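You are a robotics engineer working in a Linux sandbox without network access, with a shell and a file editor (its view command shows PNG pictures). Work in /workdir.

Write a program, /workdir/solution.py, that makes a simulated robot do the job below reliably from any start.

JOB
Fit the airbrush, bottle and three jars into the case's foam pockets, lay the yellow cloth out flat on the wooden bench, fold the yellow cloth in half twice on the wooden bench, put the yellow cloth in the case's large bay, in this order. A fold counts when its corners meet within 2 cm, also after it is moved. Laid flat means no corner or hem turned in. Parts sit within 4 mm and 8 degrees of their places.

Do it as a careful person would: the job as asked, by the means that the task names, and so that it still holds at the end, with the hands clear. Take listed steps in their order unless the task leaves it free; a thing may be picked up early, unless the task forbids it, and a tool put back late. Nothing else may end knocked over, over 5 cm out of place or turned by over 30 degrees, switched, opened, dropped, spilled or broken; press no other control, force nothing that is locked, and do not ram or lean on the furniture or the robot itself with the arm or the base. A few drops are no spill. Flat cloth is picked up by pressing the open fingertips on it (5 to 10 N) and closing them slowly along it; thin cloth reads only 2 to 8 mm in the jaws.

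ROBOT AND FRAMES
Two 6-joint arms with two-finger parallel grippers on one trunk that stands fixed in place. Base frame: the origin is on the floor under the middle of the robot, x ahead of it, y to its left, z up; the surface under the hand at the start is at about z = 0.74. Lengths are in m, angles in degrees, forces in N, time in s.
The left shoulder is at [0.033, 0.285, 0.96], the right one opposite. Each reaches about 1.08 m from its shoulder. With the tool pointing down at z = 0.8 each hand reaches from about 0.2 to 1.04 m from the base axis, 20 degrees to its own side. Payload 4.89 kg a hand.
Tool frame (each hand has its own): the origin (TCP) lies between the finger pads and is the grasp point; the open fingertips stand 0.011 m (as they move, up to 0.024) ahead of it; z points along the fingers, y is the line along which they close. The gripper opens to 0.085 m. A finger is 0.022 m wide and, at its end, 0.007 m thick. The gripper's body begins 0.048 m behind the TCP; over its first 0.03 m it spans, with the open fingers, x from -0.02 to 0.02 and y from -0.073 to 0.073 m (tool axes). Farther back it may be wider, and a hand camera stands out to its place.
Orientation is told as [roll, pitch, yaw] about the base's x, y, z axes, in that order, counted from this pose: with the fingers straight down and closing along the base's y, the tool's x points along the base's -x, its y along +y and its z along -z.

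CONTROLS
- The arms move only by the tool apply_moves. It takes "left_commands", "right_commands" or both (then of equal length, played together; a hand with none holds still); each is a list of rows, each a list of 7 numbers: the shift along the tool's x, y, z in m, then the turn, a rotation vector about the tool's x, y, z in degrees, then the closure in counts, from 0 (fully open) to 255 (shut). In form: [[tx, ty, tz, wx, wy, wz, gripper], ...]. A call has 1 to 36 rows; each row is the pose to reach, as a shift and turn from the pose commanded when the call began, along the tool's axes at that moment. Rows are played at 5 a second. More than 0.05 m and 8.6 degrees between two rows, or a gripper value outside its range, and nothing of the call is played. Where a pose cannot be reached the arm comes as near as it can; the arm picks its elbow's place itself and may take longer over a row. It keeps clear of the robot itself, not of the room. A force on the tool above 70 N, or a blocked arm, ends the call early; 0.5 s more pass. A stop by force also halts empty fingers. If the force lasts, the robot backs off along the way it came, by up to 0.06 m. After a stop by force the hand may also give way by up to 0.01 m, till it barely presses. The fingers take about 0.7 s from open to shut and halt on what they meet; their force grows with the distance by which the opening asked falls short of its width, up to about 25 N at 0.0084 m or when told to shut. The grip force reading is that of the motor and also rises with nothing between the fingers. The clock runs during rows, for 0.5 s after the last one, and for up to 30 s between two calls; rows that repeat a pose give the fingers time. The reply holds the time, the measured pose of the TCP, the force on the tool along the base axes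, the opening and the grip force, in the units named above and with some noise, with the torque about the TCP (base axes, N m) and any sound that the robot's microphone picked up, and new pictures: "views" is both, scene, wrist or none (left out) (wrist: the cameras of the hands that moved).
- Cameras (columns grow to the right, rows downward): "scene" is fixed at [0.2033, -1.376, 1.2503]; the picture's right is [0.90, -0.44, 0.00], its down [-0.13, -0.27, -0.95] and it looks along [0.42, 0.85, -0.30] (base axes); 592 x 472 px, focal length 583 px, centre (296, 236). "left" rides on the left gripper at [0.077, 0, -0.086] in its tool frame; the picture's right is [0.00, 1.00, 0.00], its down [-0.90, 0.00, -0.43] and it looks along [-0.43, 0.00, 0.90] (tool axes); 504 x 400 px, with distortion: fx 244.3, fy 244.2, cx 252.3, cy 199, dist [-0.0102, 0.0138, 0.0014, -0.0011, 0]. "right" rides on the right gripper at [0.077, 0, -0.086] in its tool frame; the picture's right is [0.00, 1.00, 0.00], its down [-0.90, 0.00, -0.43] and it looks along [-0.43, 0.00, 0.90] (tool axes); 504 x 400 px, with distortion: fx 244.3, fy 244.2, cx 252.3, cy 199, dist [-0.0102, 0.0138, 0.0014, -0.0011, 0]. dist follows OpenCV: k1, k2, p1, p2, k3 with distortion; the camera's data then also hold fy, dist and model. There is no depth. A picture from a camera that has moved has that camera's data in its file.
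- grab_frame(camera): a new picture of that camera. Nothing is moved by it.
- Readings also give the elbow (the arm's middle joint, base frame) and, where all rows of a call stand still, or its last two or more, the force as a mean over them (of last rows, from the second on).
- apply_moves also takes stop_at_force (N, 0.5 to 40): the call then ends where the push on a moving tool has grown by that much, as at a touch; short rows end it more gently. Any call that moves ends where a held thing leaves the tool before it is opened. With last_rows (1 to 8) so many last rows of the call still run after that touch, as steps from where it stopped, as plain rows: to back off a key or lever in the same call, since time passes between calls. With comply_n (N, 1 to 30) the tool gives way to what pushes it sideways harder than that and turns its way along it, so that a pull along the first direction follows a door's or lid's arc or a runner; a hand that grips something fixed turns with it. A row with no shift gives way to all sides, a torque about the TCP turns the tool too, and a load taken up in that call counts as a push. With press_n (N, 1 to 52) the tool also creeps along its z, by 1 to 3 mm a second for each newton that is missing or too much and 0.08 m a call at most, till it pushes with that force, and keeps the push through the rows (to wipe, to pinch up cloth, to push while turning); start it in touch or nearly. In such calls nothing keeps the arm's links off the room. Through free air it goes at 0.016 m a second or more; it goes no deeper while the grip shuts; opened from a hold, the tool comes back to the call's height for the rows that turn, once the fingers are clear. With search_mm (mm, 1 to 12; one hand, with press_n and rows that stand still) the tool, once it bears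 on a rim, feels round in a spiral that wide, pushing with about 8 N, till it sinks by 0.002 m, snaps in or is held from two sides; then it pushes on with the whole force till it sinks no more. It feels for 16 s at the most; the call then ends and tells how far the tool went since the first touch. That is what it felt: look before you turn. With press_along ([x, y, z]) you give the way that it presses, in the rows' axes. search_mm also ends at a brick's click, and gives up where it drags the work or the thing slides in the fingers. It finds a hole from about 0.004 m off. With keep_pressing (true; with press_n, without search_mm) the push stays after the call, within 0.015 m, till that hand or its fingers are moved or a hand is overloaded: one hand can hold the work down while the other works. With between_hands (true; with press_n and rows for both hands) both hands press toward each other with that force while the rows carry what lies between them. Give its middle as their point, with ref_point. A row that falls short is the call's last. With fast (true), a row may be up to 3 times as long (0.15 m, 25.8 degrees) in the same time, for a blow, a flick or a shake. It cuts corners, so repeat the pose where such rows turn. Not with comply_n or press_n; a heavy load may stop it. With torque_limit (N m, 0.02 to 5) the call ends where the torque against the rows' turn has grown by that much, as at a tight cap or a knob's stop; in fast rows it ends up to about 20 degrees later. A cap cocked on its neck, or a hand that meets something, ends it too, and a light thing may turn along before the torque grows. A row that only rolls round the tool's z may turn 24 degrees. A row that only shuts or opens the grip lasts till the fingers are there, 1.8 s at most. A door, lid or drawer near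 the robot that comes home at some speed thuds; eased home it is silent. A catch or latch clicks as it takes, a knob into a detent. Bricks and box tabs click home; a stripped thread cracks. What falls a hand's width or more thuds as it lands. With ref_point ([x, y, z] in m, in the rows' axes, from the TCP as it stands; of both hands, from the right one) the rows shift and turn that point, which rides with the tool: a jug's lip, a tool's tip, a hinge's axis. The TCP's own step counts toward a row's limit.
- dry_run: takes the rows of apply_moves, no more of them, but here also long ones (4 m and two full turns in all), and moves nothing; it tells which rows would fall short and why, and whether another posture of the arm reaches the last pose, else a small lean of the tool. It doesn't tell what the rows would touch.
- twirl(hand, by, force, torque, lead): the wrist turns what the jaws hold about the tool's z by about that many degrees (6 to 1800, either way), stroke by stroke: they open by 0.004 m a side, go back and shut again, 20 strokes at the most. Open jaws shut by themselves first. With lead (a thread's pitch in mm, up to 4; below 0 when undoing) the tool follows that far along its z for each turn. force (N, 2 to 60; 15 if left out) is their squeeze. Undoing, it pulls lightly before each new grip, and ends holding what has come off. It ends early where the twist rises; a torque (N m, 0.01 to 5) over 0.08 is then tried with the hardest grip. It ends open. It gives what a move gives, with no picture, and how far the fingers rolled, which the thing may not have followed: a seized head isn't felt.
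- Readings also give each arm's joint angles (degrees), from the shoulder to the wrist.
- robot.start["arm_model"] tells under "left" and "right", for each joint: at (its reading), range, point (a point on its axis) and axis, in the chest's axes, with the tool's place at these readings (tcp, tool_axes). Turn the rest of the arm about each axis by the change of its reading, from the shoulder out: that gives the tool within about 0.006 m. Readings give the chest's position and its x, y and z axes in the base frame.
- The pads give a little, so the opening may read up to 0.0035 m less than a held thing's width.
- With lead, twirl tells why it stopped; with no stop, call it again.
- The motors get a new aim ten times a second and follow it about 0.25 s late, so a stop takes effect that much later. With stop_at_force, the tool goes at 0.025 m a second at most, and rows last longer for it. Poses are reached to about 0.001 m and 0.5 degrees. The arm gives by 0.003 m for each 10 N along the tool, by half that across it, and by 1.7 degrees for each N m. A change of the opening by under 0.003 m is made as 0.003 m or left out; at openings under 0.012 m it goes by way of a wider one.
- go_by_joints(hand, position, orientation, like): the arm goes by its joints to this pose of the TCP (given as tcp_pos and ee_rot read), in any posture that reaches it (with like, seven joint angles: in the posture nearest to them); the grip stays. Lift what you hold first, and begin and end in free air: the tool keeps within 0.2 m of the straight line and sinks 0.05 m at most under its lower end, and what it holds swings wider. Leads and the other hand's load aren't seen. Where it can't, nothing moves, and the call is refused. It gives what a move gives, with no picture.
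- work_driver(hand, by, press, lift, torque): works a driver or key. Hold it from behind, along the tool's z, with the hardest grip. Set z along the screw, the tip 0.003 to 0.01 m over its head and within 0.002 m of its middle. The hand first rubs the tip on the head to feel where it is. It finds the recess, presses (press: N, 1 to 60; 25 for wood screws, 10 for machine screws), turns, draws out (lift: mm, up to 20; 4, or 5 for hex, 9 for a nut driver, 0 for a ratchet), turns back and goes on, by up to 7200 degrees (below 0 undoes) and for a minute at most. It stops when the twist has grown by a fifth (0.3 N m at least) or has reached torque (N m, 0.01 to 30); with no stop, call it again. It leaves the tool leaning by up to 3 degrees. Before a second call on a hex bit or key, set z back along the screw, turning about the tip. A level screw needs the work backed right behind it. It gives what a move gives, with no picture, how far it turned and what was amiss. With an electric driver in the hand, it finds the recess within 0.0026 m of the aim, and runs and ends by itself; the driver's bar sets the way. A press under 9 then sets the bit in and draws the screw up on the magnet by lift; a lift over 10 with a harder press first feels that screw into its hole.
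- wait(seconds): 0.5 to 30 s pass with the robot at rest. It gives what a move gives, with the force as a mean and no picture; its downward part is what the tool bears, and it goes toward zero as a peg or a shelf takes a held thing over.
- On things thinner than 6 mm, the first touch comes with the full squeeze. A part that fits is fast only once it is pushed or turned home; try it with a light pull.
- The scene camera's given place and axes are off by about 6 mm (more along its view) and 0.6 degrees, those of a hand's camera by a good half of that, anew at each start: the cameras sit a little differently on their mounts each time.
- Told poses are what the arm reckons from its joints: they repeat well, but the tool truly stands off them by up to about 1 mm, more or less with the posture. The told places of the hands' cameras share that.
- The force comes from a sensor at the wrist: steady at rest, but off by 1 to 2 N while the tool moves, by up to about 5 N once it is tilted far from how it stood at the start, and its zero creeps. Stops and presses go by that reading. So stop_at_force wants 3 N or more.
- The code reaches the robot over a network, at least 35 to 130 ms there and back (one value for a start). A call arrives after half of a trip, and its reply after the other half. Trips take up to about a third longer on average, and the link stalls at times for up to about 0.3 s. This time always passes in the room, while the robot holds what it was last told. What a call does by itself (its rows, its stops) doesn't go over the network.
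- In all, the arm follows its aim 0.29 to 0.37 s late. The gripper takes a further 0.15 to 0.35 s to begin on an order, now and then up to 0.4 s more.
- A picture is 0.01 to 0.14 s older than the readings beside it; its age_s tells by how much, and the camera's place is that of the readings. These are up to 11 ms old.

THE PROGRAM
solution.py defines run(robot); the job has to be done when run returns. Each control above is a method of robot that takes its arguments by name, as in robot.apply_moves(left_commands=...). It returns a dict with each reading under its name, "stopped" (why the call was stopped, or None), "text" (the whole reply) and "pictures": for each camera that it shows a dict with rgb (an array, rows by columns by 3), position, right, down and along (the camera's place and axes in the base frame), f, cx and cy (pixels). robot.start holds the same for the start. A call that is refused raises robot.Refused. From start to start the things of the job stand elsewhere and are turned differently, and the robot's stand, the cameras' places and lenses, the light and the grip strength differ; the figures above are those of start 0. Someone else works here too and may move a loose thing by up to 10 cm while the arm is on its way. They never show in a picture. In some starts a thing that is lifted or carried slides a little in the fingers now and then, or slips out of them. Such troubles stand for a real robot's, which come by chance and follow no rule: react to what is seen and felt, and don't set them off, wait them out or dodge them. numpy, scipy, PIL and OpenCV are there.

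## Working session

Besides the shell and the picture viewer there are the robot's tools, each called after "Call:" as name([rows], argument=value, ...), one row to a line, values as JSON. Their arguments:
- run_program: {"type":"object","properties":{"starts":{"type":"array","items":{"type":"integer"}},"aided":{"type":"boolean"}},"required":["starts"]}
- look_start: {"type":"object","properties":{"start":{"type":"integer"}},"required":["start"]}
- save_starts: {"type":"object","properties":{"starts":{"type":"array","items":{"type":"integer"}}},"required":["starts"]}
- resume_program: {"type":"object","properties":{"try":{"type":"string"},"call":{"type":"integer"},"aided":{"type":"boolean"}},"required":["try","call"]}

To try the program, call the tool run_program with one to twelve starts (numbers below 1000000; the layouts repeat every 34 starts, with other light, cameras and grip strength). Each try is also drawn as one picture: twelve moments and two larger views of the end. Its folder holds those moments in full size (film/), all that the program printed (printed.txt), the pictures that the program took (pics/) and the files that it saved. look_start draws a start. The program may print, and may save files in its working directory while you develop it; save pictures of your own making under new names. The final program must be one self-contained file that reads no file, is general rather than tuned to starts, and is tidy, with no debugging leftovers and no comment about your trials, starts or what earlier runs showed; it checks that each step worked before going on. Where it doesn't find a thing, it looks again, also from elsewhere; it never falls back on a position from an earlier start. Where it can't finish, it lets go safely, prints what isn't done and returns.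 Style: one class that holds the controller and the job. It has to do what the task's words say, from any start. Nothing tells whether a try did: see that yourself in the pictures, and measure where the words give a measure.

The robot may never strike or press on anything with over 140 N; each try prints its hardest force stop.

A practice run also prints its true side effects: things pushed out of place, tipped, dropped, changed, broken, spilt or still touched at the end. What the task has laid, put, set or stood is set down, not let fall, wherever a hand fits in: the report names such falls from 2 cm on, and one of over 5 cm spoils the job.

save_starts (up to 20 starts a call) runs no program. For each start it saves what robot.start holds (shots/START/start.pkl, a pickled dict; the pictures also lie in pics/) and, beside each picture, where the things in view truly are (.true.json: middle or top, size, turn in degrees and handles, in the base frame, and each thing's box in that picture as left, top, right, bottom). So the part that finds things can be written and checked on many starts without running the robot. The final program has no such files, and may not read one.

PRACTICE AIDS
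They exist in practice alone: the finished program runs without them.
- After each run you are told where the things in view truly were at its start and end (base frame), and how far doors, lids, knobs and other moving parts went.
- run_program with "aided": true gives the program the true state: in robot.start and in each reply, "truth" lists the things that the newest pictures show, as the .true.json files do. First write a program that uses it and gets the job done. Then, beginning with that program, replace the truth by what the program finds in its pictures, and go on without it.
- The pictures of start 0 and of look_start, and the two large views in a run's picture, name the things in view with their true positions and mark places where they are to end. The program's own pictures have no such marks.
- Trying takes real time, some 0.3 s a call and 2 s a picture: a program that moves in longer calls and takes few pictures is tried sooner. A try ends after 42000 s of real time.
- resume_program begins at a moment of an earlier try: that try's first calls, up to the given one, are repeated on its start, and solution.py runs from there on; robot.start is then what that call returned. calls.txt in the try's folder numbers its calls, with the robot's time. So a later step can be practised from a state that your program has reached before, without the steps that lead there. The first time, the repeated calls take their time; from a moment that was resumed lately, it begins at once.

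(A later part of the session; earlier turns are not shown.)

```bash
cd /workdir; cat src/75_lay.py src/70_air.py
```

```text
    # ------------------------------------------------------------------ pinching and laying

    def footing(self, place, R, opening):
        """The pose in which jaws that come down at a place meet something, and how far a fingertip is off the ground then."""
        swept = [(x, y, finger_reach(opening)) for x in (-0.011, 0, 0.011) for y in np.linspace(-opening / 2, opening / 2, 11)]
        points = at_height(place, 0) + np.vstack([finger_points(opening), swept]) @ R.T
        boxes = [box for name, box in self.boxes.items() if name not in ("case", "shirt")] + case_boxes(self.case)
        z = max(self.top - points[:, 2].min(), *((box.top - points[:, 2])[outside(box, points) < 0.003].max(initial=0) for box in boxes))
        fingertips = place + np.outer([1, -1], R[:, 1]) * (opening + 0.007) / 2
        return (at_height(place, z), R), z - finger_reach(opening) - self.ground(fingertips).min()

    def grip_choices(self, places, opening, uneven=0.001):
        """Poses for hands that close along given directions at given places, the roomiest first."""
        found = []
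        for flips in itertools.product((-90, 90), repeat=len(places)):
            feet = {hand: self.footing(p, tool(yaw=heading(closing) + flip), opening) for (hand, (p, closing)), flip in zip(places.items(), flips)}
            if all(off < uneven for _, off in feet.values()):
                grips = {hand: pose for hand, (pose, _) in feet.items()}
                between = self.apart(self.others_parked(grips))
                if min(between, *(self.room(hand, *lifted(grips[hand], z), margin=2.0) for hand in grips for z in (0, 0.13))) > 0.004:
                    roll = sum(max(abs(self.posture(hand, *grips[hand]).joints[5]) - 100, 0) for hand in grips)
                    found.append((min(between, 0.1) - 0.001 * roll, grips))
        return [grips for _, grips in sorted(found, key=lambda entry: -entry[0])]

    def stands(self, places, out, opening):
        """Ways for the hands to stand with one pad at each place and the other farther out; each as places and upright axes."""
        return [{hand: (places[hand], R) for hand, (_, R) in grips.items()}
                for grips in self.grip_choices({hand: (p + opening / 2 * out, out) for hand, p in places.items()}, opening)]

    def edge_poses(self, stands, out, height, lean, opening=0.0):
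        """The poses of hands that lean toward out, their inner pads' ends so high over their stands."""
        return {hand: on_edge(at_height(p, self.ground(p) + height), R, out, lean, opening) for hand, (p, R) in stands.items()}

    def press(self, hands, force):
        self.play({hand: [self.pose(hand)] * 6 for hand in hands}, press_n=force)

    def touch_down(self, grips, opening, force):
        """Sets open fingertips on the cloth."""
        self.come({hand: lifted(pose, 0.025) for hand, pose in grips.items()}, opening)
        self.move({hand: [lifted(pose, 0.006)] for hand, pose in grips.items()}, speed=0.025, stop_at_force=6)
        self.press(grips, force)

    def rub(self, shifts, openings, force, rows):
        """Takes the jaws from one opening to another and each hand along by its shift, with the fingertips pressed down all the while."""
        shares = np.clip(np.arange(rows + 2) / rows, 0, 1)
        widths = np.interp(shares, [0, 1], openings)
        ways = [(t, finger_reach(openings[0]) - finger_reach(width)) for t, width in zip(shares, widths)]
        self.play({hand: [backed((self.pose(hand)[0] + t * shift, self.pose(hand)[1]), -sink) for t, sink in ways[:1] + ways[:-1]]
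                   for hand, shift in shifts.items()}, {hand: [self.counts(width) for width in widths] for hand in shifts}, press_n=force)

    def pinch(self, grips, opening, force=8):
        """Pinches the lying cloth and lifts it a little; False where a hand has got none."""
        self.touch_down(grips, opening, force)
        self.rub(dict.fromkeys(grips, 0.0), (opening, 0.0), force, 10)
        self.shift(list(grips), 0.025 * UP, speed=0.06)
        return all(HOLDS_CLOTH < self.opening(hand) < 0.014 for hand in grips)

    def scoop(self, stands, out, layers):
        """One finger pins the folded cloth while the other comes in along the bench under its edge; False where layers are left behind."""
        widths = np.interp(np.arange(12), [0, 10], [layers.opening, 0])
        leans = np.minimum(np.degrees(np.arcsin(layers.thick / (widths + 0.007))), layers.lean)
        steps = [self.edge_poses(stands, out, layers.thick, lean, width) for lean, width in zip(leans, widths)]
        self.touch_down(steps[0], layers.opening, layers.force)
        self.play({hand: [(step[hand][0] + self.pose(hand)[0] - steps[0][hand][0], step[hand][1]) for step in steps[:1] + steps[:-1]] for hand in stands},
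                  {hand: [self.counts(width) for width in widths] for hand in stands}, press_n=layers.force)
        self.shift(list(stands), 0.02 * UP, speed=0.06)
        return all(layers.held < self.opening(hand) < 0.016 for hand in stands)

    def unscoop(self, stands, out, wide):
        """Sets scooped cloth down; the inner finger pins it while the other draws out from under its edge."""
        self.through([self.edge_poses(stands, out, 0.008, 0)], speed=0.05)
        self.press(stands, 4)
        self.rub(dict.fromkeys(stands, wide / 2 * out), (0.0, wide), 4, 6)
        self.rise(stands)

    def pat(self, place, out, slide):
        """Presses the curled edge of folded cloth flat, with open jaws that slide toward out as they come down on it."""
        hands = sorted(HANDS, key=lambda hand: norm(self.pose(hand)[0] - place))
        for grips in [grips for hand in hands for grips in self.grip_choices({hand: (place, np.cross(UP, out))}, PAT_OPENING, 0.009)][:1]:
            self.come(moved(grips, 0.035 * UP - slide * out), PAT_OPENING)
            self.through([moved(grips, 0.025 * UP - slide * out), moved(grips, 0.007 * UP)], speed=0.04)
            self.press(grips, 6)
            self.rise(grips)

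    def feel(self, hand, foot, slide=0.0, glide=0.004):
        """Brings shut fingers down on a place, sliding there so high over the ground, and presses; gives the height at which they rest."""
        p, R = foot
        way = [at_height(self.pose(hand)[0], p[2] + 0.02), p - slide + 0.02 * UP, p - 0.7 * slide + glide * UP, p + glide * UP]
        self.move({hand: [(point, R) for point in way]}, speed=0.08)
        self.press([hand], 4)
        return self.pose(hand)[0][2]

    def plan_feel(self, corner, a, b):
        """A hand and its poses for feeling a corner: on bare ground beside it, on all of it, and on its tip; or None."""
        for hand, (u, v) in itertools.product(sorted(HANDS, key=lambda hand: abs(norm(corner - self.arms[hand].base) - 0.6)), ((a, b), (b, a))):
            place = lambda over: corner + (0.007 - over[0]) * u + (0.011 - over[1]) * v
            for grips in self.grip_choices({hand: (place(WHOLE_CORNER), u)}, 0.0):
                p, R = grips[hand]
                poses = lambda overs: [(at_height(place(over), p[2]), R) for over in overs if place(over)[0] > self.bench.near
                                       and self.footing(place(over), R, 0.0)[0][0][2] < p[2] + 0.001
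                                       and self.leeway_through([{hand: (at_height(place(over), p[2]), R)}]) > 0]
                bare, tips = poses([(-0.009, 0.03), (0.03, -0.009), (-0.009, 0.09), (0.09, -0.009)]), poses(CORNER_TIPS)
                if bare and tips and poses([(0.06, 0.06)]):
                    return Record(hand=hand, bare=bare[0], whole=(p, R), tips=tips)
        return None

    def land(self, hands, back=0.0):
        """Lowers shut fingers onto the cloth that they hold, moving back over the last of the way."""
        ways = {}
        for hand in hands:
            p, R = self.pose(hand)
            z = self.ground(p, 0.012) + FINGER_REACH + 0.005
            ways[hand] = [(at_height(p, min(p[2], z + 0.026)), R), (at_height(p + back, z), R)]
        self.move(ways, speed=0.05)

    def unpinch(self, hands):
        """Undoes a pinch that went wrong."""
        self.land(hands)
        self.press(hands, 5)
        self.rub(dict.fromkeys(hands, 0.0), (0.0, PINCH), 5, 4)
        self.rise(hands)

    def smooth_out(self, out):
        """Sets the held hem down so that it isn't turned in, draws out the slack behind it, and strokes it flat."""
        self.land(HANDS, -0.025 * out)
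        self.shift(HANDS, 0.055 * out, speed=0.08)
        self.press(HANDS, 5)
        self.press(HANDS, 13)
        self.rub(dict.fromkeys(HANDS, 0.031 * out), (0.0, 0.062), 13, 9)
        self.rise(HANDS)

    def release(self, hands, out):
        """Lets the laid cloth go, the hands moving toward out so that the fingers behind don't rub over it."""
        share, opening = np.linspace(0, 1, 5)[[1, 2, 3, 4, 4]], 0.044
        self.play({hand: [(self.pose(hand)[0] + t * opening / 2 * out, self.pose(hand)[1]) for t in share] for hand in hands},
                  {hand: [self.counts(min(1.5 * t, 1) * opening) for t in share] for hand in hands})
        self.rise(hands)

    def leeway_through(self, steps):
        """The least clearance through steps that end on the bench and through rising from there, with an idle hand parked."""
        return self.leeway(per_hand([self.others_parked(step) for step in [*steps, moved(steps[-1], 0.13 * UP)]]))

    @staticmethod
    def in_frame(poses, facing):
        """Poses as seen from their middle, looking in a direction."""
        frame, middle = turn(UP, facing), np.mean([p for p, _ in poses.values()], axis=0)
        return {hand: (frame.T @ (p - middle) * [1, 1, 0], frame.T @ R) for hand, (p, R) in poses.items()}

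    def drag_way(self, lay):
        """Waypoints that lay down cloth hanging so deep under the fingers, trailing as they move out to their end."""
        frame, depth, touch = turn(UP, lay.out), lay.depth, lay.depth + lay.sag + FINGER_REACH
        steps = [(-depth - lay.slide, touch + 0.03, lay.lean), (-depth - lay.slide + 0.005, touch + 0.012, lay.lean),
                 (-depth, touch - 0.02, lay.lean), (-0.02, lay.height + 0.008, 0), (0.0, lay.height, 0)]
        return {hand: [(at_height(lay.end + frame @ (p + [x, 0, 0]), self.ground(lay.end + frame @ p, 0.015) + z),
                        frame @ turn([0, 1, 0], lean) @ R) for x, z, lean in steps] for hand, (p, R) in lay.hold.items()}

    def lays(self, holds, outline, depth, final=True, slide=0.07, sag=0.022, height=0.032, course=0, enough=0.04):
        """Ways to lay the cloth down, the best first: those that have enough room round it, near the robot's middle and on course.

        Each way to hold it gives the hands' poses and the heading in which it may be dragged from them. The outline is
        seen from the hands' middle, looking that way. Unless the lay is final, the cloth may lie on the board."""
        grid, found = self.bench_grid(0.0125), []
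        off_all, off_tall, off_tall_on_way = self.free_map(), self.free_map(0.02), self.free_map(0.02, edge=False)
        for (grips, facing), out in itertools.product(holds, range(-180, 180, 10)):
            hold, frame, ends = self.in_frame(grips, facing), turn(UP, out), grid
            if abs(wrap(out - facing)) > 125 or (len(hold) == 2 and unit(frame @ hold["left"][0])[1] < -0.01):
                continue
            for hand, (p, _) in hold.items():
                ends = ends[self.within_reach(hand, ends + frame @ (p + [0.07, 0, 0]), 0.31, 0.9)
                            & self.within_reach(hand, ends + frame @ (p - [depth + slide, 0, 0]), 0.3, 0.92)]
            lying = ends[:, None] + outline @ frame.T
            clear = off_all(lying).min(axis=1)
            touching = lying - (depth + slide + 0.02 + outline[:, 0].min()) * toward(out)
            gap = np.minimum(clear if final else off_tall(lying).min(axis=1), off_tall_on_way(touching).min(axis=1) + 0.03)
            merit = (np.minimum(gap, enough) + 0.1 * np.minimum(clear, 2 * enough) - 0.008 * abs(np.sin(np.radians(out - course)))
                     - 4e-5 * abs(wrap(out - facing)) - 0.03 * np.linalg.norm(lying.mean(axis=1)[:, :2] - [0.58, 0], axis=1))
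            found += [(merit[k] - 1e-4 * lean, Record(grips=grips, hold=hold, end=ends[k], out=out, swing=wrap(out - facing), gap=gap[k], depth=depth,
                                                      slide=slide, sag=sag, height=height, lean=lean))
                      for k in np.argsort(-merit)[:15:3] for lean in (0, 22)]
        return [lay for _, lay in sorted(found, key=lambda entry: -entry[0])[:400]]

    def can_lay(self, lay):
        rows = {hand: [lifted(lay.grips[hand], 0.03), *points, lifted((points[-1][0] + 0.07 * toward(lay.out), points[-1][1]), 0.12)]
                for hand, points in self.drag_way(lay).items()}
        return self.leeway({hand: rows.get(hand, [self.park(hand)] * 7) for hand in HANDS}) > 0.006

    def plan_spread(self, holds, depth):
        """Where to lay the cloth out by two corners, with room to stroke its hem forward and to tug it back."""
        return next(filter(self.can_lay, self.lays(holds, oblong(depth - 0.02, CLOTH_SIDE + 0.05, CLOTH_SIDE), depth, height=0.07)), None)

    def carry_to(self, goals):
        """Carries the cloth to where the hands are at their goals, turning two hands as one."""
        if len(goals) == 1:
            return self.move({hand: [goal] for hand, goal in goals.items()}, speed=0.13, turn_speed=30)
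        start = {hand: self.pose(hand) for hand in HANDS}
        middles = [(poses["left"][0] + poses["right"][0]) / 2 for poses in (start, goals)]
        lines = [poses["left"][0] - poses["right"][0] for poses in (start, goals)]
        swing = wrap(heading(lines[1]) - heading(lines[0]))
        ways = {hand: Rotation.from_matrix(start[hand][1].T @ turn(UP, -swing) @ goals[hand][1]).as_rotvec() for hand in HANDS}
        targets = {hand: [] for hand in HANDS}
        for t in np.linspace(0, 1, 2 + int(abs(swing) / 15))[1:]:
            line = toward(heading(lines[0]) + t * swing) * (norm(lines[0]) + t * (norm(lines[1]) - norm(lines[0])))
            for hand in HANDS:
                targets[hand].append((middles[0] + t * (middles[1] - middles[0]) + self.side(hand) * line / 2,
                                      turn(UP, t * swing) @ start[hand][1] @ Rotation.from_rotvec(t * ways[hand]).as_matrix()))
        return self.move(targets, speed=0.16, turn_speed=34)

    def drag(self, lay):
        """Lays the hanging cloth down."""
        points = self.drag_way(lay)
        self.carry_to({hand: way[0] for hand, way in points.items()})
        self.cloth_at = lay.end - lay.depth / 2 * toward(lay.out)
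        self.keep_hold(points)
        self.move({hand: way[1:] for hand, way in points.items()}, speed=0.11)
        self.keep_hold(points)

    # ------------------------------------------------------------------ the cloth in the air

    def side_poses(self, hand, point, pitches):
        """Headings and axes in which a hand may come at a hanging point, the easiest first."""
        ahead = heading(point - self.arms[hand].base)
        for swing, pitch in itertools.product((0, 15, -15, 30, -30, 45, 60), pitches):
            course = ahead - self.side(hand) * swing
            yield toward(course), tool(0, pitch, course)

    def side_room(self, hand, p, R, margin=4.0):
        """The same as room, for a hand that points sideways, whose wrist also has to keep off the robot's body."""
        arm = self.arms[hand]
        return min(self.room(hand, p, R, margin), norm((p - arm.hand * R[:, 2] - arm.base)[:2]) - 0.255)

    def station(self, holder):
        """A place high over free bench to hang the cloth, and a pose from which the other hand sees it there."""
        hand = OTHER[holder]
        grid = self.bench_grid(0.02)
        grid = grid[self.within_reach(holder, grid, 0.36, 0.69) & self.within_reach(hand, grid, 0.55, 0.9)]
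        merit = (np.minimum(self.free(grid, 0.02), 0.14) + np.minimum(self.free(grid, 0.05, edge=False), 0.17)
                 - 0.15 * np.abs(grid[:, 1] + 0.1 * self.side(hand)) - 0.05 * self.within_reach(hand, grid, 0.0, 0.64))
        for spot in grid[np.argsort(-merit)]:
            place = spot + HANG_HEIGHT * UP
            if self.room(holder, place, tool(yaw=-90 * self.side(holder)), margin=3.0) < 0:
                continue
            for course, R in self.side_poses(hand, place, (-62, -52)):
                p = spot + 0.22 * UP - 0.29 * course - R @ CAMERA_PLACE
                if self.room(hand, p, R) > 0.02:
                    return place, (p, R)
        raise Trouble("there is no room to hang the cloth up")

    def keep_hold(self, hands):
        if not all(self.opening(hand) > HOLDS_CLOTH for hand in hands):
            raise Trouble("the cloth has slipped out of the jaws")

    def find_tip(self, holder):
        """Hangs the cloth up and spins it before the other hand's camera; gives its lowest corner in the holder's axes."""
        hand = OTHER[holder]
        place, viewpoint = self.station(holder)
        spins = [tool(yaw=heading(place - self.arms[holder].base) - self.side(holder) * spin) for spin in (145, 100, 55, 10)]
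        p, R = self.pose(hand)
        self.closure[hand] = 0
        ways = [{holder: [self.pose(holder), (place, spins[0])], hand: [(p + [0, 0.05 * self.side(hand), 0], R), *via, viewpoint]}
                for via in ([], [(viewpoint[0], upright(viewpoint[1]))])]
        self.move(max(ways, key=lambda way: self.leeway(self.plan(way, 0.22)) > 0), turn_speed=42)
        self.cloth_at = at_height(place, self.top)
        for drop in (0.0, 0.11, 0.2):
            self.go(holder, place - drop * UP, spins[0])
            self.rest(1.0)
            self.keep_hold([holder])
            views = [in_tool_axes(self.look(hand), self.pose(holder))]
            if (yellow(views[0]) & views[0].seen).sum() > 4500:
                break
        for R in spins[1:]:
            self.go(holder, place - drop * UP, R, turn_speed=42)
            self.keep_hold([holder])
            views.append(in_tool_axes(self.look(hand), self.pose(holder)))
        tip = hanging_tip(views, 0.022)
        if tip is None or not 0.12 < tip.length < 0.5:
            raise Trouble("the hanging cloth isn't to be seen")
        return tip

    def take_tip(self, holder, tip):
        """The free hand comes at the hanging corner edge-on and takes it by its faces; False where it misses."""
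        hand, p = OTHER[holder], self.pose(holder)[0]
        best = None
        for order, (course, axes) in enumerate(self.side_poses(hand, p, (-70, -60))):
            for way, height, away in itertools.product((tip.along, -tip.along), (0.14, 0.11, 0.17, 0.22), (0.0, 0.06, 0.12)):
                yaw = heading(course) - heading(TOOL_DOWN @ way)
                place, spun = at_height(p + away * unit(p - self.arms[hand].base), self.top + height + tip.grip[2]), tool(yaw=yaw)
                target = place + spun @ tip.grip
                before = target - 0.095 * course
                gap = min(self.room(holder, place, spun, margin=2.0), self.room(hand, target, axes), self.side_room(hand, before, axes, margin=6.0))
                merit = (min(gap, 0.02) - 2e-4 * order - 5e-5 * abs(wrap(yaw + 90 * self.side(holder))) - 0.1 * max(way @ tip.grip, 0)
                         - 0.03 * away)
                if best is None or merit > best[0]:
                    best = (merit, place, spun, target, before, axes)
        _, place, spun, target, before, axes = best
        self.move({holder: [(place, spun)], hand: [(before, axes)]}, turn_speed=40)
        self.rest(1.0)
        self.go(hand, target, axes, speed=0.12)
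        self.jaws([hand], 0.0, rows=2)
        if self.opening(hand) > HOLDS_CLOTH:
            return True
        self.jaws([hand], FULL_OPENING)
        self.go(hand, before)
        return False

    def level_hands(self, low, goals):
        """Swings the hand that holds the lower end up round the other one, till both are at their goals."""
        high = OTHER[low]
        start = {hand: self.pose(hand) for hand in HANDS}
        first, last = start[low][0] - start[high][0], goals[low][0] - goals[high][0]
        ways = {hand: self.between(hand, start[hand], goals[hand])[0] for hand in HANDS}
        targets = {hand: [] for hand in HANDS}
        for t in (0.25, 0.5, 0.75, 1.0):
            p, R = ways[high](t)
            line = unit(unit(first) * np.cos(t * np.pi / 2) + unit(last) * np.sin(t * np.pi / 2))
            targets[high].append((p, R))
            targets[low].append((p + line * (norm(first) + t * (norm(last) - norm(first)) - 0.02 * np.sin(t * np.pi)),
                                 ways[low](t)[1]))
        return self.move(targets, speed=0.2, turn_speed=42)

    def abreast(self, middle, span):
        """Both hands side by side and pointing down, their cameras outward."""
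        return {hand: (middle + [0, self.side(hand) * span / 2, 0], tool(yaw=-90 * self.side(hand))) for hand in HANDS}

    def span(self):
        return norm(self.pose("left")[0] - self.pose("right")[0])

    def stretch(self):
        """Draws the cloth taut between the hands, gently."""
        for rows in (9, 8, 8, 8):
            self.keep_hold(HANDS)
            (p, R), span = self.pose("left"), self.span()
            self.play({"left": [(p, R)] * rows}, press_n=3, press_along=[float(v) for v in R.T @ unit(p - self.pose("right")[0])])
            if self.span() < span + 0.012:
                break
        self.keep_hold(HANDS)

    def find_diagonal(self, holder):
        """Passes the hanging cloth from hand to hand, by its lowest corner, till the hands hold two opposite corners."""
        by_corner = False
        for _ in range(7):
            tip = self.find_tip(holder)
            if self.take_tip(holder, tip):
                self.level_hands(OTHER[holder], self.abreast(self.cloth_at + 0.38 * UP, max(self.span() - 0.025, 0.17)))
                if by_corner and tip.length > 0.38 and min(map(self.opening, HANDS)) > HOLDS_CLOTH:
                    return self.stretch()
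                if self.opening(OTHER[holder]) > HOLDS_CLOTH:
                    self.jaws([holder], FULL_OPENING, rows=2)
                    holder, by_corner = OTHER[holder], True
        raise Trouble("the cloth's corners weren't found")
```

```bash
cd /workdir; sed -n 108,150p src/80_cloth.py; cat src/09_shape.py
```

```text
                        self.cloth_at = at_height(line.middle, self.top)
                        self.drawn.append(line)
                        return True
        return False

    def spread(self, corners, shape, depth, lengthwise=False):
        """Lifts the cloth by two neighbouring corners and lays it out trailing; False where the hands have no room for that.

        A corner that shows only a strip beside another layer is pinched lengthwise: with the jaws closing along the hem."""
        line = unit(corners["left"].p - corners["right"].p)
        inward = np.cross(UP, line) * np.sign(np.cross(UP, line) @ (shape.middle - corners["left"].p))
        places = {}
        for hand in self.idle():
            along, across = sorted((turn(UP, way) @ -corners[hand].out for way in (45, -45)), key=lambda side: side @ inward, reverse=bool(lengthwise))
            places[hand] = corners[hand].p + SIDE_IN * along + (HEM_IN + PINCH / 2) * across, across
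        choices = [{**{hand: self.pose(hand) for hand in HANDS}, **grips} for grips in self.grip_choices(places, PINCH)[:2]]
        holds = [({hand: squared(pose, inward if lengthwise and hand in places else line) for hand, pose in grips.items()}, heading(-inward))
                 for grips in choices]
        lay = self.plan_spread(holds, depth)
        if lay is None or lay.gap < -0.025:
            return False
        grips = choices[[hold is lay.grips for hold, _ in holds].index(True)]
        if not self.pinch({hand: grips[hand] for hand in places}, PINCH):
            self.unpinch(list(places))
            return True
        self.holding = None
        start = {hand: way[0] for hand, way in self.drag_way(lay).items()}
        onward = ((start["left"][0] + start["right"][0] - grips["left"][0] - grips["right"][0]) / 2 + 0.14 * inward) / 2
        steps = [self.within_arms({hand: (at_height(p + shift, self.top + z), R) for hand, (p, R) in lay.grips.items()})
                 for shift, z in ((0.08 * inward, 0.17), (onward, depth + 0.05))]
        self.through(steps, speed=0.17)
        self.carry_to(start)
        if len(places) == 1 or norm(corners["left"].p - corners["right"].p) < CLOTH_SIDE - 0.005:
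            self.stretch()
        lay.hold = {hand: (unit(p) * (self.span() - 0.0005) / 2, R) for hand, (p, R) in lay.hold.items()}
        self.drag(lay)
        self.led, self.tugs, self.drawn = toward(lay.out), 0, []
        self.smooth_out(self.led)
        self.cloth_at = lay.end - 0.07 * self.led
        return True

    # ------------------------------------------------------------------ folding and stowing

def yellowness(view):
    """How much of each pixel the yellow cloth fills, from 0 to 1."""
    mask, pale = yellow(view) & view.seen, 1 - np.exp(view.blue)
    if mask.sum() < 100:
        return np.zeros(mask.shape)
    return np.maximum(np.clip(pale / np.median(pale[mask]), 0, 1) * grown(mask, 2), ~grown(~mask, 2))


def cloth_shape(views, z, around, reach=0.33):
    """The cloth's outline on a level, near a place; None where the views don't show it.

    The rim's points are in order; those that border on what is hidden aren't sure."""
    grid = np.stack(np.mgrid[-reach:reach:SHAPE_STEP, -reach:reach:SHAPE_STEP, 0:1], axis=-1)[:, :, 0] + at_height(around, 0)
    level = from_above(views, yellowness, z, grid)
    found = patches(np.nan_to_num(level) > 0.5, 0.001 / SHAPE_STEP ** 2)
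    if not found:
        return None
    mask = ndimage.binary_fill_holes(found[0])
    column, row = max(cv2.findContours(mask.astype(np.uint8), cv2.RETR_EXTERNAL, cv2.CHAIN_APPROX_NONE)[0], key=len)[:, 0].T
    hidden = grown(np.pad(np.isnan(level), 1, constant_values=True), 3)[1:-1, 1:-1]
    rim = ndimage.gaussian_filter1d(grid[row, column], 0.8, axis=0, mode="wrap")
    return Record(rim=rim, sure=~hidden[row, column], inner=grid[mask], middle=grid[mask].mean(axis=0), area=mask.sum() * SHAPE_STEP ** 2,
                  shade=lambda points: np.log(from_above(views, lambda view: view.light, z, points)))


def tips(shape):
    """The outline's pointed places: each with its direction, its angle, and how straight its two sides are."""
    rim, count = shape.rim, len(shape.rim)
    near, far = (int(length / SHAPE_STEP / 1.1) for length in (0.008, 0.04))
    before, after = np.roll(rim, far, axis=0) - rim, np.roll(rim, -far, axis=0) - rim
    bulge = np.cross(before, after)[:, 2] * np.sign(np.cross(rim - shape.middle, before)[:, 2].sum())
    angle = np.degrees(np.arctan2(bulge, (before * after).sum(axis=1))) % 360 + 1e-6 * np.arange(count)
    found = []
    for k in np.flatnonzero((angle < 135) & (angle == ndimage.minimum_filter1d(angle, 2 * far + 1, mode="wrap")) & shape.sure):
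        sides = [rim[(k + way * np.arange(near, far + near)) % count] for way in (-1, 1)]
        ways = [unit(side[-4:].mean(axis=0) - side[:4].mean(axis=0)) for side in sides]
        crooked = max(np.abs(np.cross(side - side.mean(axis=0), way)[:, 2]).max() for side, way in zip(sides, ways))
        crossing = meet([side.mean(axis=0) for side in sides], ways)[0]
        blunt = float(np.linalg.norm(rim - crossing, axis=1).min())
        found.append(Record(p=crossing if blunt < 0.008 else rim[k], out=-unit(ways[0] + ways[1]), angle=degrees_between(*ways),
                            flaw=blunt + 2 * crooked))
    return found


def bounds(shape):
    """The rectangle that the outline follows best: its middle, axes and size, and how far the outline strays from it."""
    points = shape.rim[shape.sure]
    middle, size, yaw = cv2.minAreaRect((1000 * shape.rim[:, :2]).astype(np.float32))
    box = lambda x: box_at(x[:2], x[2], x[3:], 0)
    x = optimize.least_squares(lambda x: outside(box(x), points), [*np.divide(middle, 1000), yaw, *np.divide(size, 1000)],
                               loss="soft_l1", f_scale=0.001, x_scale=[1, 1, 300, 1, 1]).x
    axes, strays = turn(UP, x[2]), outside(box(x), points)
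    corners = at_height(x, 0) + np.array([(1, 1, 0), (-1, 1, 0), (-1, -1, 0), (1, -1, 0)]) * [x[3], x[4], 0] / 2 @ axes.T
    return Record(middle=at_height(x, 0), axes=axes, size=x[3:] + SHAPE_STEP, corners=corners, excess=float(strays.max()), lack=float(-strays.min()),
                  blunt=np.linalg.norm(points - corners[:, None], axis=2).min(axis=1))


def nearest_side(box, way):
    """The direction from a rectangle's middle to the side that lies most that way, and how far off that side is."""
    k = int(np.argmax(np.abs(way @ box.axes[:, :2])))
    return box.axes[:, k] * np.sign(way @ box.axes[:, k]), box.size[k] / 2


def corner_of(shape, a, b):
    """The outline's corner toward two directions that are square to each other: as far out in each as the outline gets near it."""
    near = shape.rim[np.linalg.norm(shape.rim - shape.rim[np.argmax(shape.rim @ (a + b))], axis=1) < 0.02]
    return a * (near @ a).max() + b * (near @ b).max()


def hanging_tip(views, rise):
    """The lowest corner of hanging cloth, from views all round in axes whose z points down; None where they don't show it.

    Gives its length, the place to take it so far above its tip, and the level direction in which it lies there."""
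    masks = [(patches(yellow(view) & view.seen, 1500) or [None])[0] for view in views]
    if any(mask is None for mask in masks):
        return None
    sights = [rays(view, np.argwhere(mask)[:, ::-1]) for view, mask in zip(views, masks)]
    origins = np.array([view.origin for view in views])
    lowest = np.array([unit(d[d[:, 2] > d[:, 2].max() - 0.005].mean(axis=0)) for d in sights])
    misses = lambda p: np.linalg.norm(np.cross(p - origins, lowest), axis=1)
    groups = [list(group) for size in (2, 3, 4) for group in itertools.combinations(range(len(views)), size)]
    tip = min((meet(origins[group], lowest[group])[0] for group in groups), key=lambda p: np.minimum(misses(p), 0.009).sum() + 0.1 * misses(p).sum())
    across, middles, widths = [], [], []
    for origin, d in zip(origins, sights):
        ahead = unit((tip - origin) * [1, 1, 0])
        points = origin + d * ((tip - origin) @ ahead / (d @ ahead))[:, None] - tip
        across.append(np.cross(UP, ahead))
        band = np.append(points[(np.abs(points[:, 2] + rise) < 0.002) & (np.abs(points @ across[-1]) < 0.06)] @ across[-1], 0)
        middles.append((band.max() + band.min()) / 2)
        widths.append(np.ptp(band))
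    x, y, _ = np.transpose(across)
    _, even, odd = np.linalg.lstsq(np.c_[np.ones(len(x)), x * x - y * y, 2 * x * y], np.square(widths), rcond=None)[0]
    return Record(length=tip[2], grip=tip + np.linalg.lstsq(across, middles, rcond=None)[0] - rise * UP,
                  along=toward(heading([even, odd]) / 2), miss=float(np.sort(misses(tip))[-2]))


def roughness(tip):
    return tip.flaw + 2e-4 * abs(tip.angle - 90)


def sides(shape):
    """The outline's sides from corner to corner, each with how far it is from being one whole, flat hem."""
    found = []
    for a, b in itertools.combinations(tips(shape), 2):
        length, line = norm(a.p - b.p), unit(b.p - a.p)
        if 0.25 < length < 0.36 and 55 < degrees_between(a.out, b.out) < 125:
            inward = np.cross(UP, line) * np.sign(np.cross(UP, line) @ (shape.middle - a.p))
            along, inside = ((shape.rim - a.p) @ np.transpose([line, inward])).T
            bow = np.abs(inside[(np.abs(along - length / 2) < length / 2 - 0.03) & (inside < 0.07)]).max(initial=0)
            band = a.p + np.moveaxis(np.mgrid[0.008:length - 0.008:0.003, 0.006:0.045:0.003], 0, -1) @ [line, inward]
            steps = np.abs(np.diff(ndimage.gaussian_filter(shape.shade(band), [2, 0.6]), axis=1))
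            ruffle = np.nan_to_num(steps, nan=0.02).max(axis=1).mean()
            fault = (max(abs(length - 0.334) - 0.004, 0) + 0.3 * max(ruffle - 0.017, 0) + 0.3 * max(bow - 0.004, 0)
                     + sum(max(tip.flaw - 0.006, 0) + 4e-4 * max(abs(tip.angle - 90) - 4, 0) for tip in (a, b)))
            found.append(Record(ends=(a, b), middle=(a.p + b.p) / 2, inward=inward, length=length, fault=fault))
    return found


def crossings(shape, point, way):
    """Where a line through a point crosses the outline, ahead and behind."""
    near = shape.rim[np.abs((shape.rim - point) @ np.cross(UP, way)) < 0.012]
    offsets = (near - point) @ way
    return point + np.outer([np.median(np.append(offsets[side * offsets > 0], 0)) for side in (1, -1)], way)


def neat(shape, folds, slack):
    """Whether the outline is that of the cloth lying flat, or folded so many times; slack widens what is let pass."""
    box = bounds(shape)
    off = np.sort(box.size) / (CLOTH_SIDE * np.array([(1, 1), (0.5, 1), (0.5, 0.5)][folds]) + 0.004) - 1
    if folds:
        return bool(off.max() < 0.042 * slack and off.min() > -0.058 * slack and max(box.excess, box.lack) < 0.014 * slack)
    return bool(off.max() < 0.035 * slack and off.min() > -0.028 * slack and max(box.excess, box.lack) < 0.008 * slack and box.blunt.max() < 0.011 * slack)


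def rim_of(corners):
    """Points round a level polygon, and a few within it."""
    corners = np.c_[corners, np.zeros(len(corners))]
    return np.vstack([corners, (corners + corners.mean(axis=0)) / 2, along_lines(np.stack([corners, np.roll(corners, -1, axis=0)], axis=1), 0.03)[0]])


def oblong(behind, length, width):
    return rim_of([(-behind, width / 2), (-behind, -width / 2), (length - behind, -width / 2), (length - behind, width / 2)])


def squared(pose, line):
    """A pose turned about the vertical, the shorter way, till its jaws close square to a line."""
    return pose[0], turn(UP, wrap(2 * (heading(line) - heading(pose[1][:, 0]))) / 2) @ pose[1]


def moved(stands, shift):
    return {hand: (p + shift, R) for hand, (p, R) in stands.items()}


def on_edge(edge, R, out, lean, opening=0.0):
    """The pose of a hand that is leaned toward out, with the end of its other side's pad at edge."""
    axes = turn(np.cross(UP, out), lean) @ R
    return edge - axes @ [0, -np.sign(R[:, 1] @ out) * opening / 2, finger_reach(opening)], axes
```

```bash
cd /workdir; cat src/dev.py; cat tools/brief.py
```

```text
import pickle, time, sys, os, json
LOG = open('dev.txt', 'w', buffering=1)
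PK = open('log2.pkl', 'wb')
_print = print
def say(*a): _print(*a, file=LOG)
def print(*a, **k): say('PRINT', *a); _print(*a, **k)
np.set_printoptions(precision=4, suppress=True, linewidth=200)
mm = lambda v: np.round(1000 * np.asarray(v, float), 1)
class Tap:
    def __init__(s, robot, job): s.r, s.j, s.start, s.Refused, s.n = robot, job, robot.start, robot.Refused, 0; s.spent = {}
    def __getattr__(s, name):
        f = getattr(s.r, name)
        def g(**k):
            s.n += 1; t = time.time()
            if t - s.j.t0 > s.j.limit: raise SystemError('real time is up')
            out = f(**k); s.spent[name] = s.spent.get(name, 0) + time.time() - t
            if name == 'grab_frame': s.j.frame = out
            return out
        return g
class Dev(Job):
    def __init__(s, robot):
        s.log = []; s.t0 = time.time(); s.limit = 1800
        super().__init__(Tap(robot, s))
        s.T = robot.start.get('truth')
    def look(s, camera, tag=''):
        v = super().look(camera)
        s.T = s.frame.get('truth', s.T)
        v.index = len(s.log); tag = tag or ' '.join(sys._getframe(k).f_code.co_name for k in (1, 2, 3) if sys._getframe(k).f_code.co_name[0] != '<')
        tag = tag.replace('look ', '')
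        pic = {k: x for k, x in s.frame['pictures'][camera].items() if k != 'rgb'}
        e = dict(cam=camera, tag=tag, pic=pic, truth=s.frame.get('truth'), mount=s.mount[camera], wood=s.wood.get(camera), call=s.robot.n,
                 reading={k: x for k, x in s.reading.items() if k not in ('pictures', 'text', 'arm_model', 'truth')})
        s.log.append(tag); pickle.dump(e, PK); PK.flush()
        say('  look', v.index, camera, tag, 'call', s.robot.n)
        return v
    def play(s, poses, closures=None, **o):
        lee = s.leeway(poses)
        ok = super().play(poses, closures, **o)
        r = s.reading
        say('   [%d %.0f/%.0f]' % (s.robot.n, r['clock'], time.time() - s.t0), ' | '.join(f"{h[0]} {r[h+'_tcp_pos']} {r[h+'_ee_rot']} w={r[h+'_gripper_width']} F={r[h+'_ft_force']}" + (f" T={r[h+'_torque']}" if 'press_n' in o else '') for h in poses), sys._getframe(1).f_code.co_name, sys._getframe(2).f_code.co_name, 'lee %.3f' % lee, (r['stopped'] or '')[:70],
              *[l[:200] for l in r['text'].split('\n') if 'out of reach' in l or 'sound' in l or 'heard' in l or 'search' in l])
        return ok
    def true(s, name):
        return [o for o in (s.T or []) if o['name'] == name]
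    def versus(s, part):
        T = s.true({'jar': 'mixing jar', 'bottle': 'cleaner bottle', 'airbrush': 'airbrush'}[part.kind.name]); m = middle_of(part)
        txt = f'{part.kind.name} {getattr(part,"score",0):.2f} at {m.round(3)} tilt {degrees_between(part.R[:,2],UP):.0f}'
        if T:
            o = min(T, key=lambda o: norm(m - o['centre'])); txt += f' err {mm(m - o["centre"])} true tilt {o["tilt"]}'
        return txt
    def inspect(s, point):
        f = super().inspect(point); say('INSPECT', point.round(3), [s.versus(p) for p in f]); return f
    def search_parts(s, n):
        super().search_parts(n); say('SEARCH', n, [s.versus(p) for p in s.parts])
    def note_case(s, views, guess, *tries):
        ok = super().note_case(views, guess, *tries); T = s.true('airbrush case')
        say('CASE', ok, *([s.case[0], heading(s.case[1][:, 0])] if ok else []), *([mm(s.case[0][:2] - T[0]['centre'][:2]), round(wrap(heading(s.case[1][:, 0]) - T[0]['yaw']), 1)] if T and ok else [])); return ok
    def take(s, part, grip):
        say('TAKE', s.versus(part), grip.hand, 'slant', grip.slant, 'gap %.3f' % grip.gap); super().take(part, grip); say('TOOK', s.opening(grip.hand))
    def lower(s, hand, pose):
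        d = super().lower(hand, pose); say('LOWER', mm(d), s.force(hand)); return d
    def misfit(s, index, views):
        part = super().misfit(index, views); say('SITS', index, part and s.versus(part)); return part
    def stands_empty(s, index, views):
        e = super().stands_empty(index, views)
        if e: say('EMPTY', index)
        return e
    def corners(s):
        c = s.true('yellow cloth')
        return np.array(c[0]['own_corners']) if c and 'own_corners' in c[0] else None
    def state(s):
        """true measures: sides, diagonals, pair gaps, spread"""
        C = s.corners()
        if C is None: return None
        d = lambda i, k: norm(C[i] - C[k]); sides = np.array([d(i, (i + 1) % 4) for i in range(4)]); diag = np.array([d(0, 2), d(1, 3)])
        pairs = min(sides[[0, 2]], sides[[1, 3]], key=max)
        return Record(C=C, sides=sides, diag=diag, pairs=pairs, spread=max(*sides, *diag), open=s.true('yellow cloth')[0].get('lies_open'))
    def tell(s, tag):
        t = s.state()
        if t: say('TRUE', tag, 'open', t.open, 'sides', mm(t.sides).round(), 'diag', mm(t.diag).round(), 'z', mm(t.C[:, 2] - .74).round(), 'spread %.0f' % (1000 * t.spread), *([mm(t.C - [*t.C.mean(0)[:2], .74]).round().astype(int).tolist()] if t.spread < .08 else []))
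    def near(s, hands):
        C = s.corners()
        if C is None: return ''
        out = []
        for h in hands:
            p, R = s.pose(h); k = int(np.linalg.norm(C - p, axis=1).argmin()); out.append(f'{h[0]} c{k} {mm((C[k] - p) @ R).round()} w={mm(s.opening(h))}')
        return ' | '.join(out)
    def see_cloth(s, *a, **k):
        sh = super().see_cloth(*a, **k); b = bounds(sh)
        say('SHAPE', len(s.log) - 1, 'area %.2f sure %.2f' % (sh.area / CLOTH_SIDE ** 2, sh.sure.mean()), 'size', mm(b.size), 'ex %.1f lack %.1f' % (1000 * b.excess, 1000 * b.lack), 'blunt', mm(b.blunt),
            'tips', [(round(t.angle), round(1000 * t.flaw)) for t in tips(sh)])
        say('FREE %.0f' % (1000 * s.free(sh.rim).min())); s.tell('seen'); return sh
    def find_tip(s, holder):
        t = super().find_tip(holder); C = s.corners(); p, R = s.pose(holder)
        say('TIP', holder, 'len %.3f miss %.3f' % (t.length, t.miss), 'grip', mm(t.grip).round(), 'along %.0f' % heading(t.along), *(['true', mm((C[C[:, 2].argmin()] - p) @ R).round(), s.near([holder])] if C is not None else [])); return t
    def take_tip(s, holder, tip):
        ok = super().take_tip(holder, tip); say('TOOKTIP', ok, [mm(s.opening(h)) for h in HANDS]); return ok
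    def stretch(s):
        super().stretch(); say('STRETCH %.3f' % s.span())
    def pinch(s, grips, opening, force=8):
        ok = super().pinch(grips, opening, force); s.look(list(grips)[-1], 'pinched')
        say('PINCH', sys._getframe(1).f_code.co_name, ok, [(h[0], mm(g[0][:2]).round().tolist(), round(heading(g[1][:, 1]))) for h, g in grips.items()], s.near(grips) or ['w=%.1f' % mm(s.opening(h)) for h in grips]); return ok
    def scoop(s, stands, out, layers):
        ok = super().scoop(stands, out, layers); w = ['w=%.1f' % mm(s.opening(h)) for h in stands]
        for h in stands: s.look(h, 'scooped'); s.rel('scooped', h)
        say('PINCH', 'scoop', ok, [(h[0], mm(g[0][:2]).round().tolist()) for h, g in stands.items()], 'out %.0f' % heading(out), *w); return ok
    def rel(s, tag, hand):
        C = s.corners(); p, R = s.pose(hand)
        if C is not None: say('REL', tag, hand, 'w', mm(s.opening(hand)), mm((C - p) @ R).round().tolist(), 'spread %.0f' % (1000 * s.state().spread))
    def pat(s, place, out, slide):
        h = min(HANDS, key=lambda hand: norm(s.pose(hand)[0] - place)); s.rise(HANDS); s.look(h, 'released'); s.tell('released'); super().pat(place, out, slide)
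    def feel(s, hand, foot, *a):
        z = super().feel(hand, foot, *a); s.felt.append(round(1000 * (z - foot[0][2]), 1)); return z
    def corner_is_true(s, corner, a, b, layers):
        s.felt = []; ok = super().corner_is_true(corner, a, b, layers); C = s.corners()
        rel = [] if C is None else [mm([(c - corner) @ a, (c - corner) @ b, c[2] - s.ground(corner)]).round().astype(int).tolist() for c in sorted(C, key=lambda c: norm(at_height(c, 0) - corner))[:layers]]
        say('FEEL', layers, ok, [float(x) for x in s.felt], str(rel).replace(' ', '')); return ok
    def plan_draw(s, apex, out, aside, pulls):
        d = super().plan_draw(apex, out, aside, pulls)
        if len(pulls) > 1: say('APEX', d and (list(d[0]), mm([d[1] @ out, d[1] @ aside])))
        return d
    def plan_stow(s, box, spines, finish):
        plan = super().plan_stow(box, spines, finish)
        if sys._getframe(1).f_code.co_name == 'stow': say('STOW', finish, plan and (list(plan.stands), 'way %.0f out %.0f' % (heading(plan.way), heading(plan.out))))
        return plan
    def drag(s, lay):
        say('DRAG', sys._getframe(1).f_code.co_name, list(lay.hold), 'end', lay.end[:2], 'out %.0f swing %.0f lean %d gap %.3f' % (lay.out, lay.swing, lay.lean, getattr(lay, 'gap', 0)))
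        s.why = sys._getframe(1).f_code.co_name; super().drag(lay)
        if s.why != 'open_out': s.look(list(lay.hold)[0], 'dragged'); s.tell('dragged')
    def carry_to(s, goals):
        ok = super().carry_to(goals)
        if sys._getframe(1).f_code.co_name == 'drag' and s.why == 'fold_once': s.look('scene', 'hanging'); s.tell('hanging')
        return ok
    def land(s, hands, back=0.0):
        super().land(hands, back); s.look(hands[0], 'landed')
    def smooth_out(s, out):
        say('SMOOTH outer_only False'); super().smooth_out(out)
    def tug(s, side, *a):
        m = s.cloth_at; ok = super().tug(side, *a); say('TUG', ok, 'way %.0f led %.0f fault %.0f by %.0f' % (heading(-side.inward), heading(s.led), 1000 * side.fault, 1000 * norm(s.cloth_at - m)), 'place' * bool(a)); return ok
    def draw_flat(s, shape):
        ok = super().draw_flat(shape); d = ok and s.drawn[-1]
        say('DRAW', ok, *(['way %.0f led %.0f' % (heading(d.way), heading(s.led)), 'aside', mm(d.aside @ np.cross(UP, d.way)), 'by', [round(1000 * norm(e.shift)) for e in d.ends], 'F', [s.force(h)[2] for h in HANDS]] if ok else [])); return ok
    def spread(s, corners, shape, depth, *a):
        say('SIDES', [(round(heading(-x.inward)), round(1000 * x.fault)) for x in s.best_sides(shape)], 'try', round(heading(corners['left'].p + corners['right'].p - 2 * shape.middle)), 'lengthwise' * any(a))
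        return super().spread(corners, shape, depth, *a)
    def push(s, name, *a, **k):
        m = s.boxes[name].middle; super().push(name, *a, **k); say('PUSH', name, mm(s.boxes[name].middle - m))
    def cloth(s, cam='scene', tag=''):
        s.look(cam, tag); c = s.true('yellow cloth')[0]
        say('CLOTH', tag, {k: c[k] for k in c if k not in ('name', 'box', 'corners')})
        return np.array(c['own_corners'])
    def save(s):
        say('TIME', round(time.time() - s.t0), {k: round(v) for k, v in s.robot.spent.items()}, 'cpu', round(time.process_time()), 'pictures', len(s.log))
        import resource; say('MEM', resource.getrusage(0).ru_maxrss // 1000)


def run(robot):
    j = Dev(robot)
    try:
        experiment(j)
    except Exception as e:
        import traceback; say(traceback.format_exc()); print('ERR', repr(e)[:120])
    finally:
        j.save()

"""One line a cloth step."""
import sys,re,glob
run=sys.argv[1]
for d in [f'runs/{run}_start{s}' for s in sys.argv[2:]] or sorted(glob.glob(f'runs/{run}_start*')):
    out=[]
    for l in open(d+'/dev.txt'):
        w=l.split()
        if l.startswith('DRAG'): out.append(w[1][:4]+re.search(r'out (\S+)',l)[1]+('L' if 'lean 22' in l else '')+('1' if 0 else ''))
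        elif l.startswith('TUG'): out.append('T'+(w[3]+'/'+w[-1] if w[1]=='True' else 'x'))
        elif l.startswith('DRAW'): out.append('D'+(w[3]+'/'+w[7] if w[1]=='True' else 'x'))
        elif l.startswith('PINCH') and w[2]=='False': out.append('MISS'+w[1])
        elif l.startswith('PINCH scoop'): out.append('scoop')
        elif l.startswith('FELT'): out.append('F'+w[1]+w[3][0]+w[5][0])
        elif l.startswith('PUSH'): out.append('P'+w[1][0])
        elif l.startswith('SHAPE'): out.append(f'#{w[1]}:{w[3]}')
        elif l.startswith('NEAT') and 'True' in l: out.append(f'<{w[1]}{w[4][0]}{w[6][0]}>')
        elif l.startswith('PRINT') and out: out.append('!'+' '.join(w[3:7]))
    print(d[-7:],' '.join(out))
```

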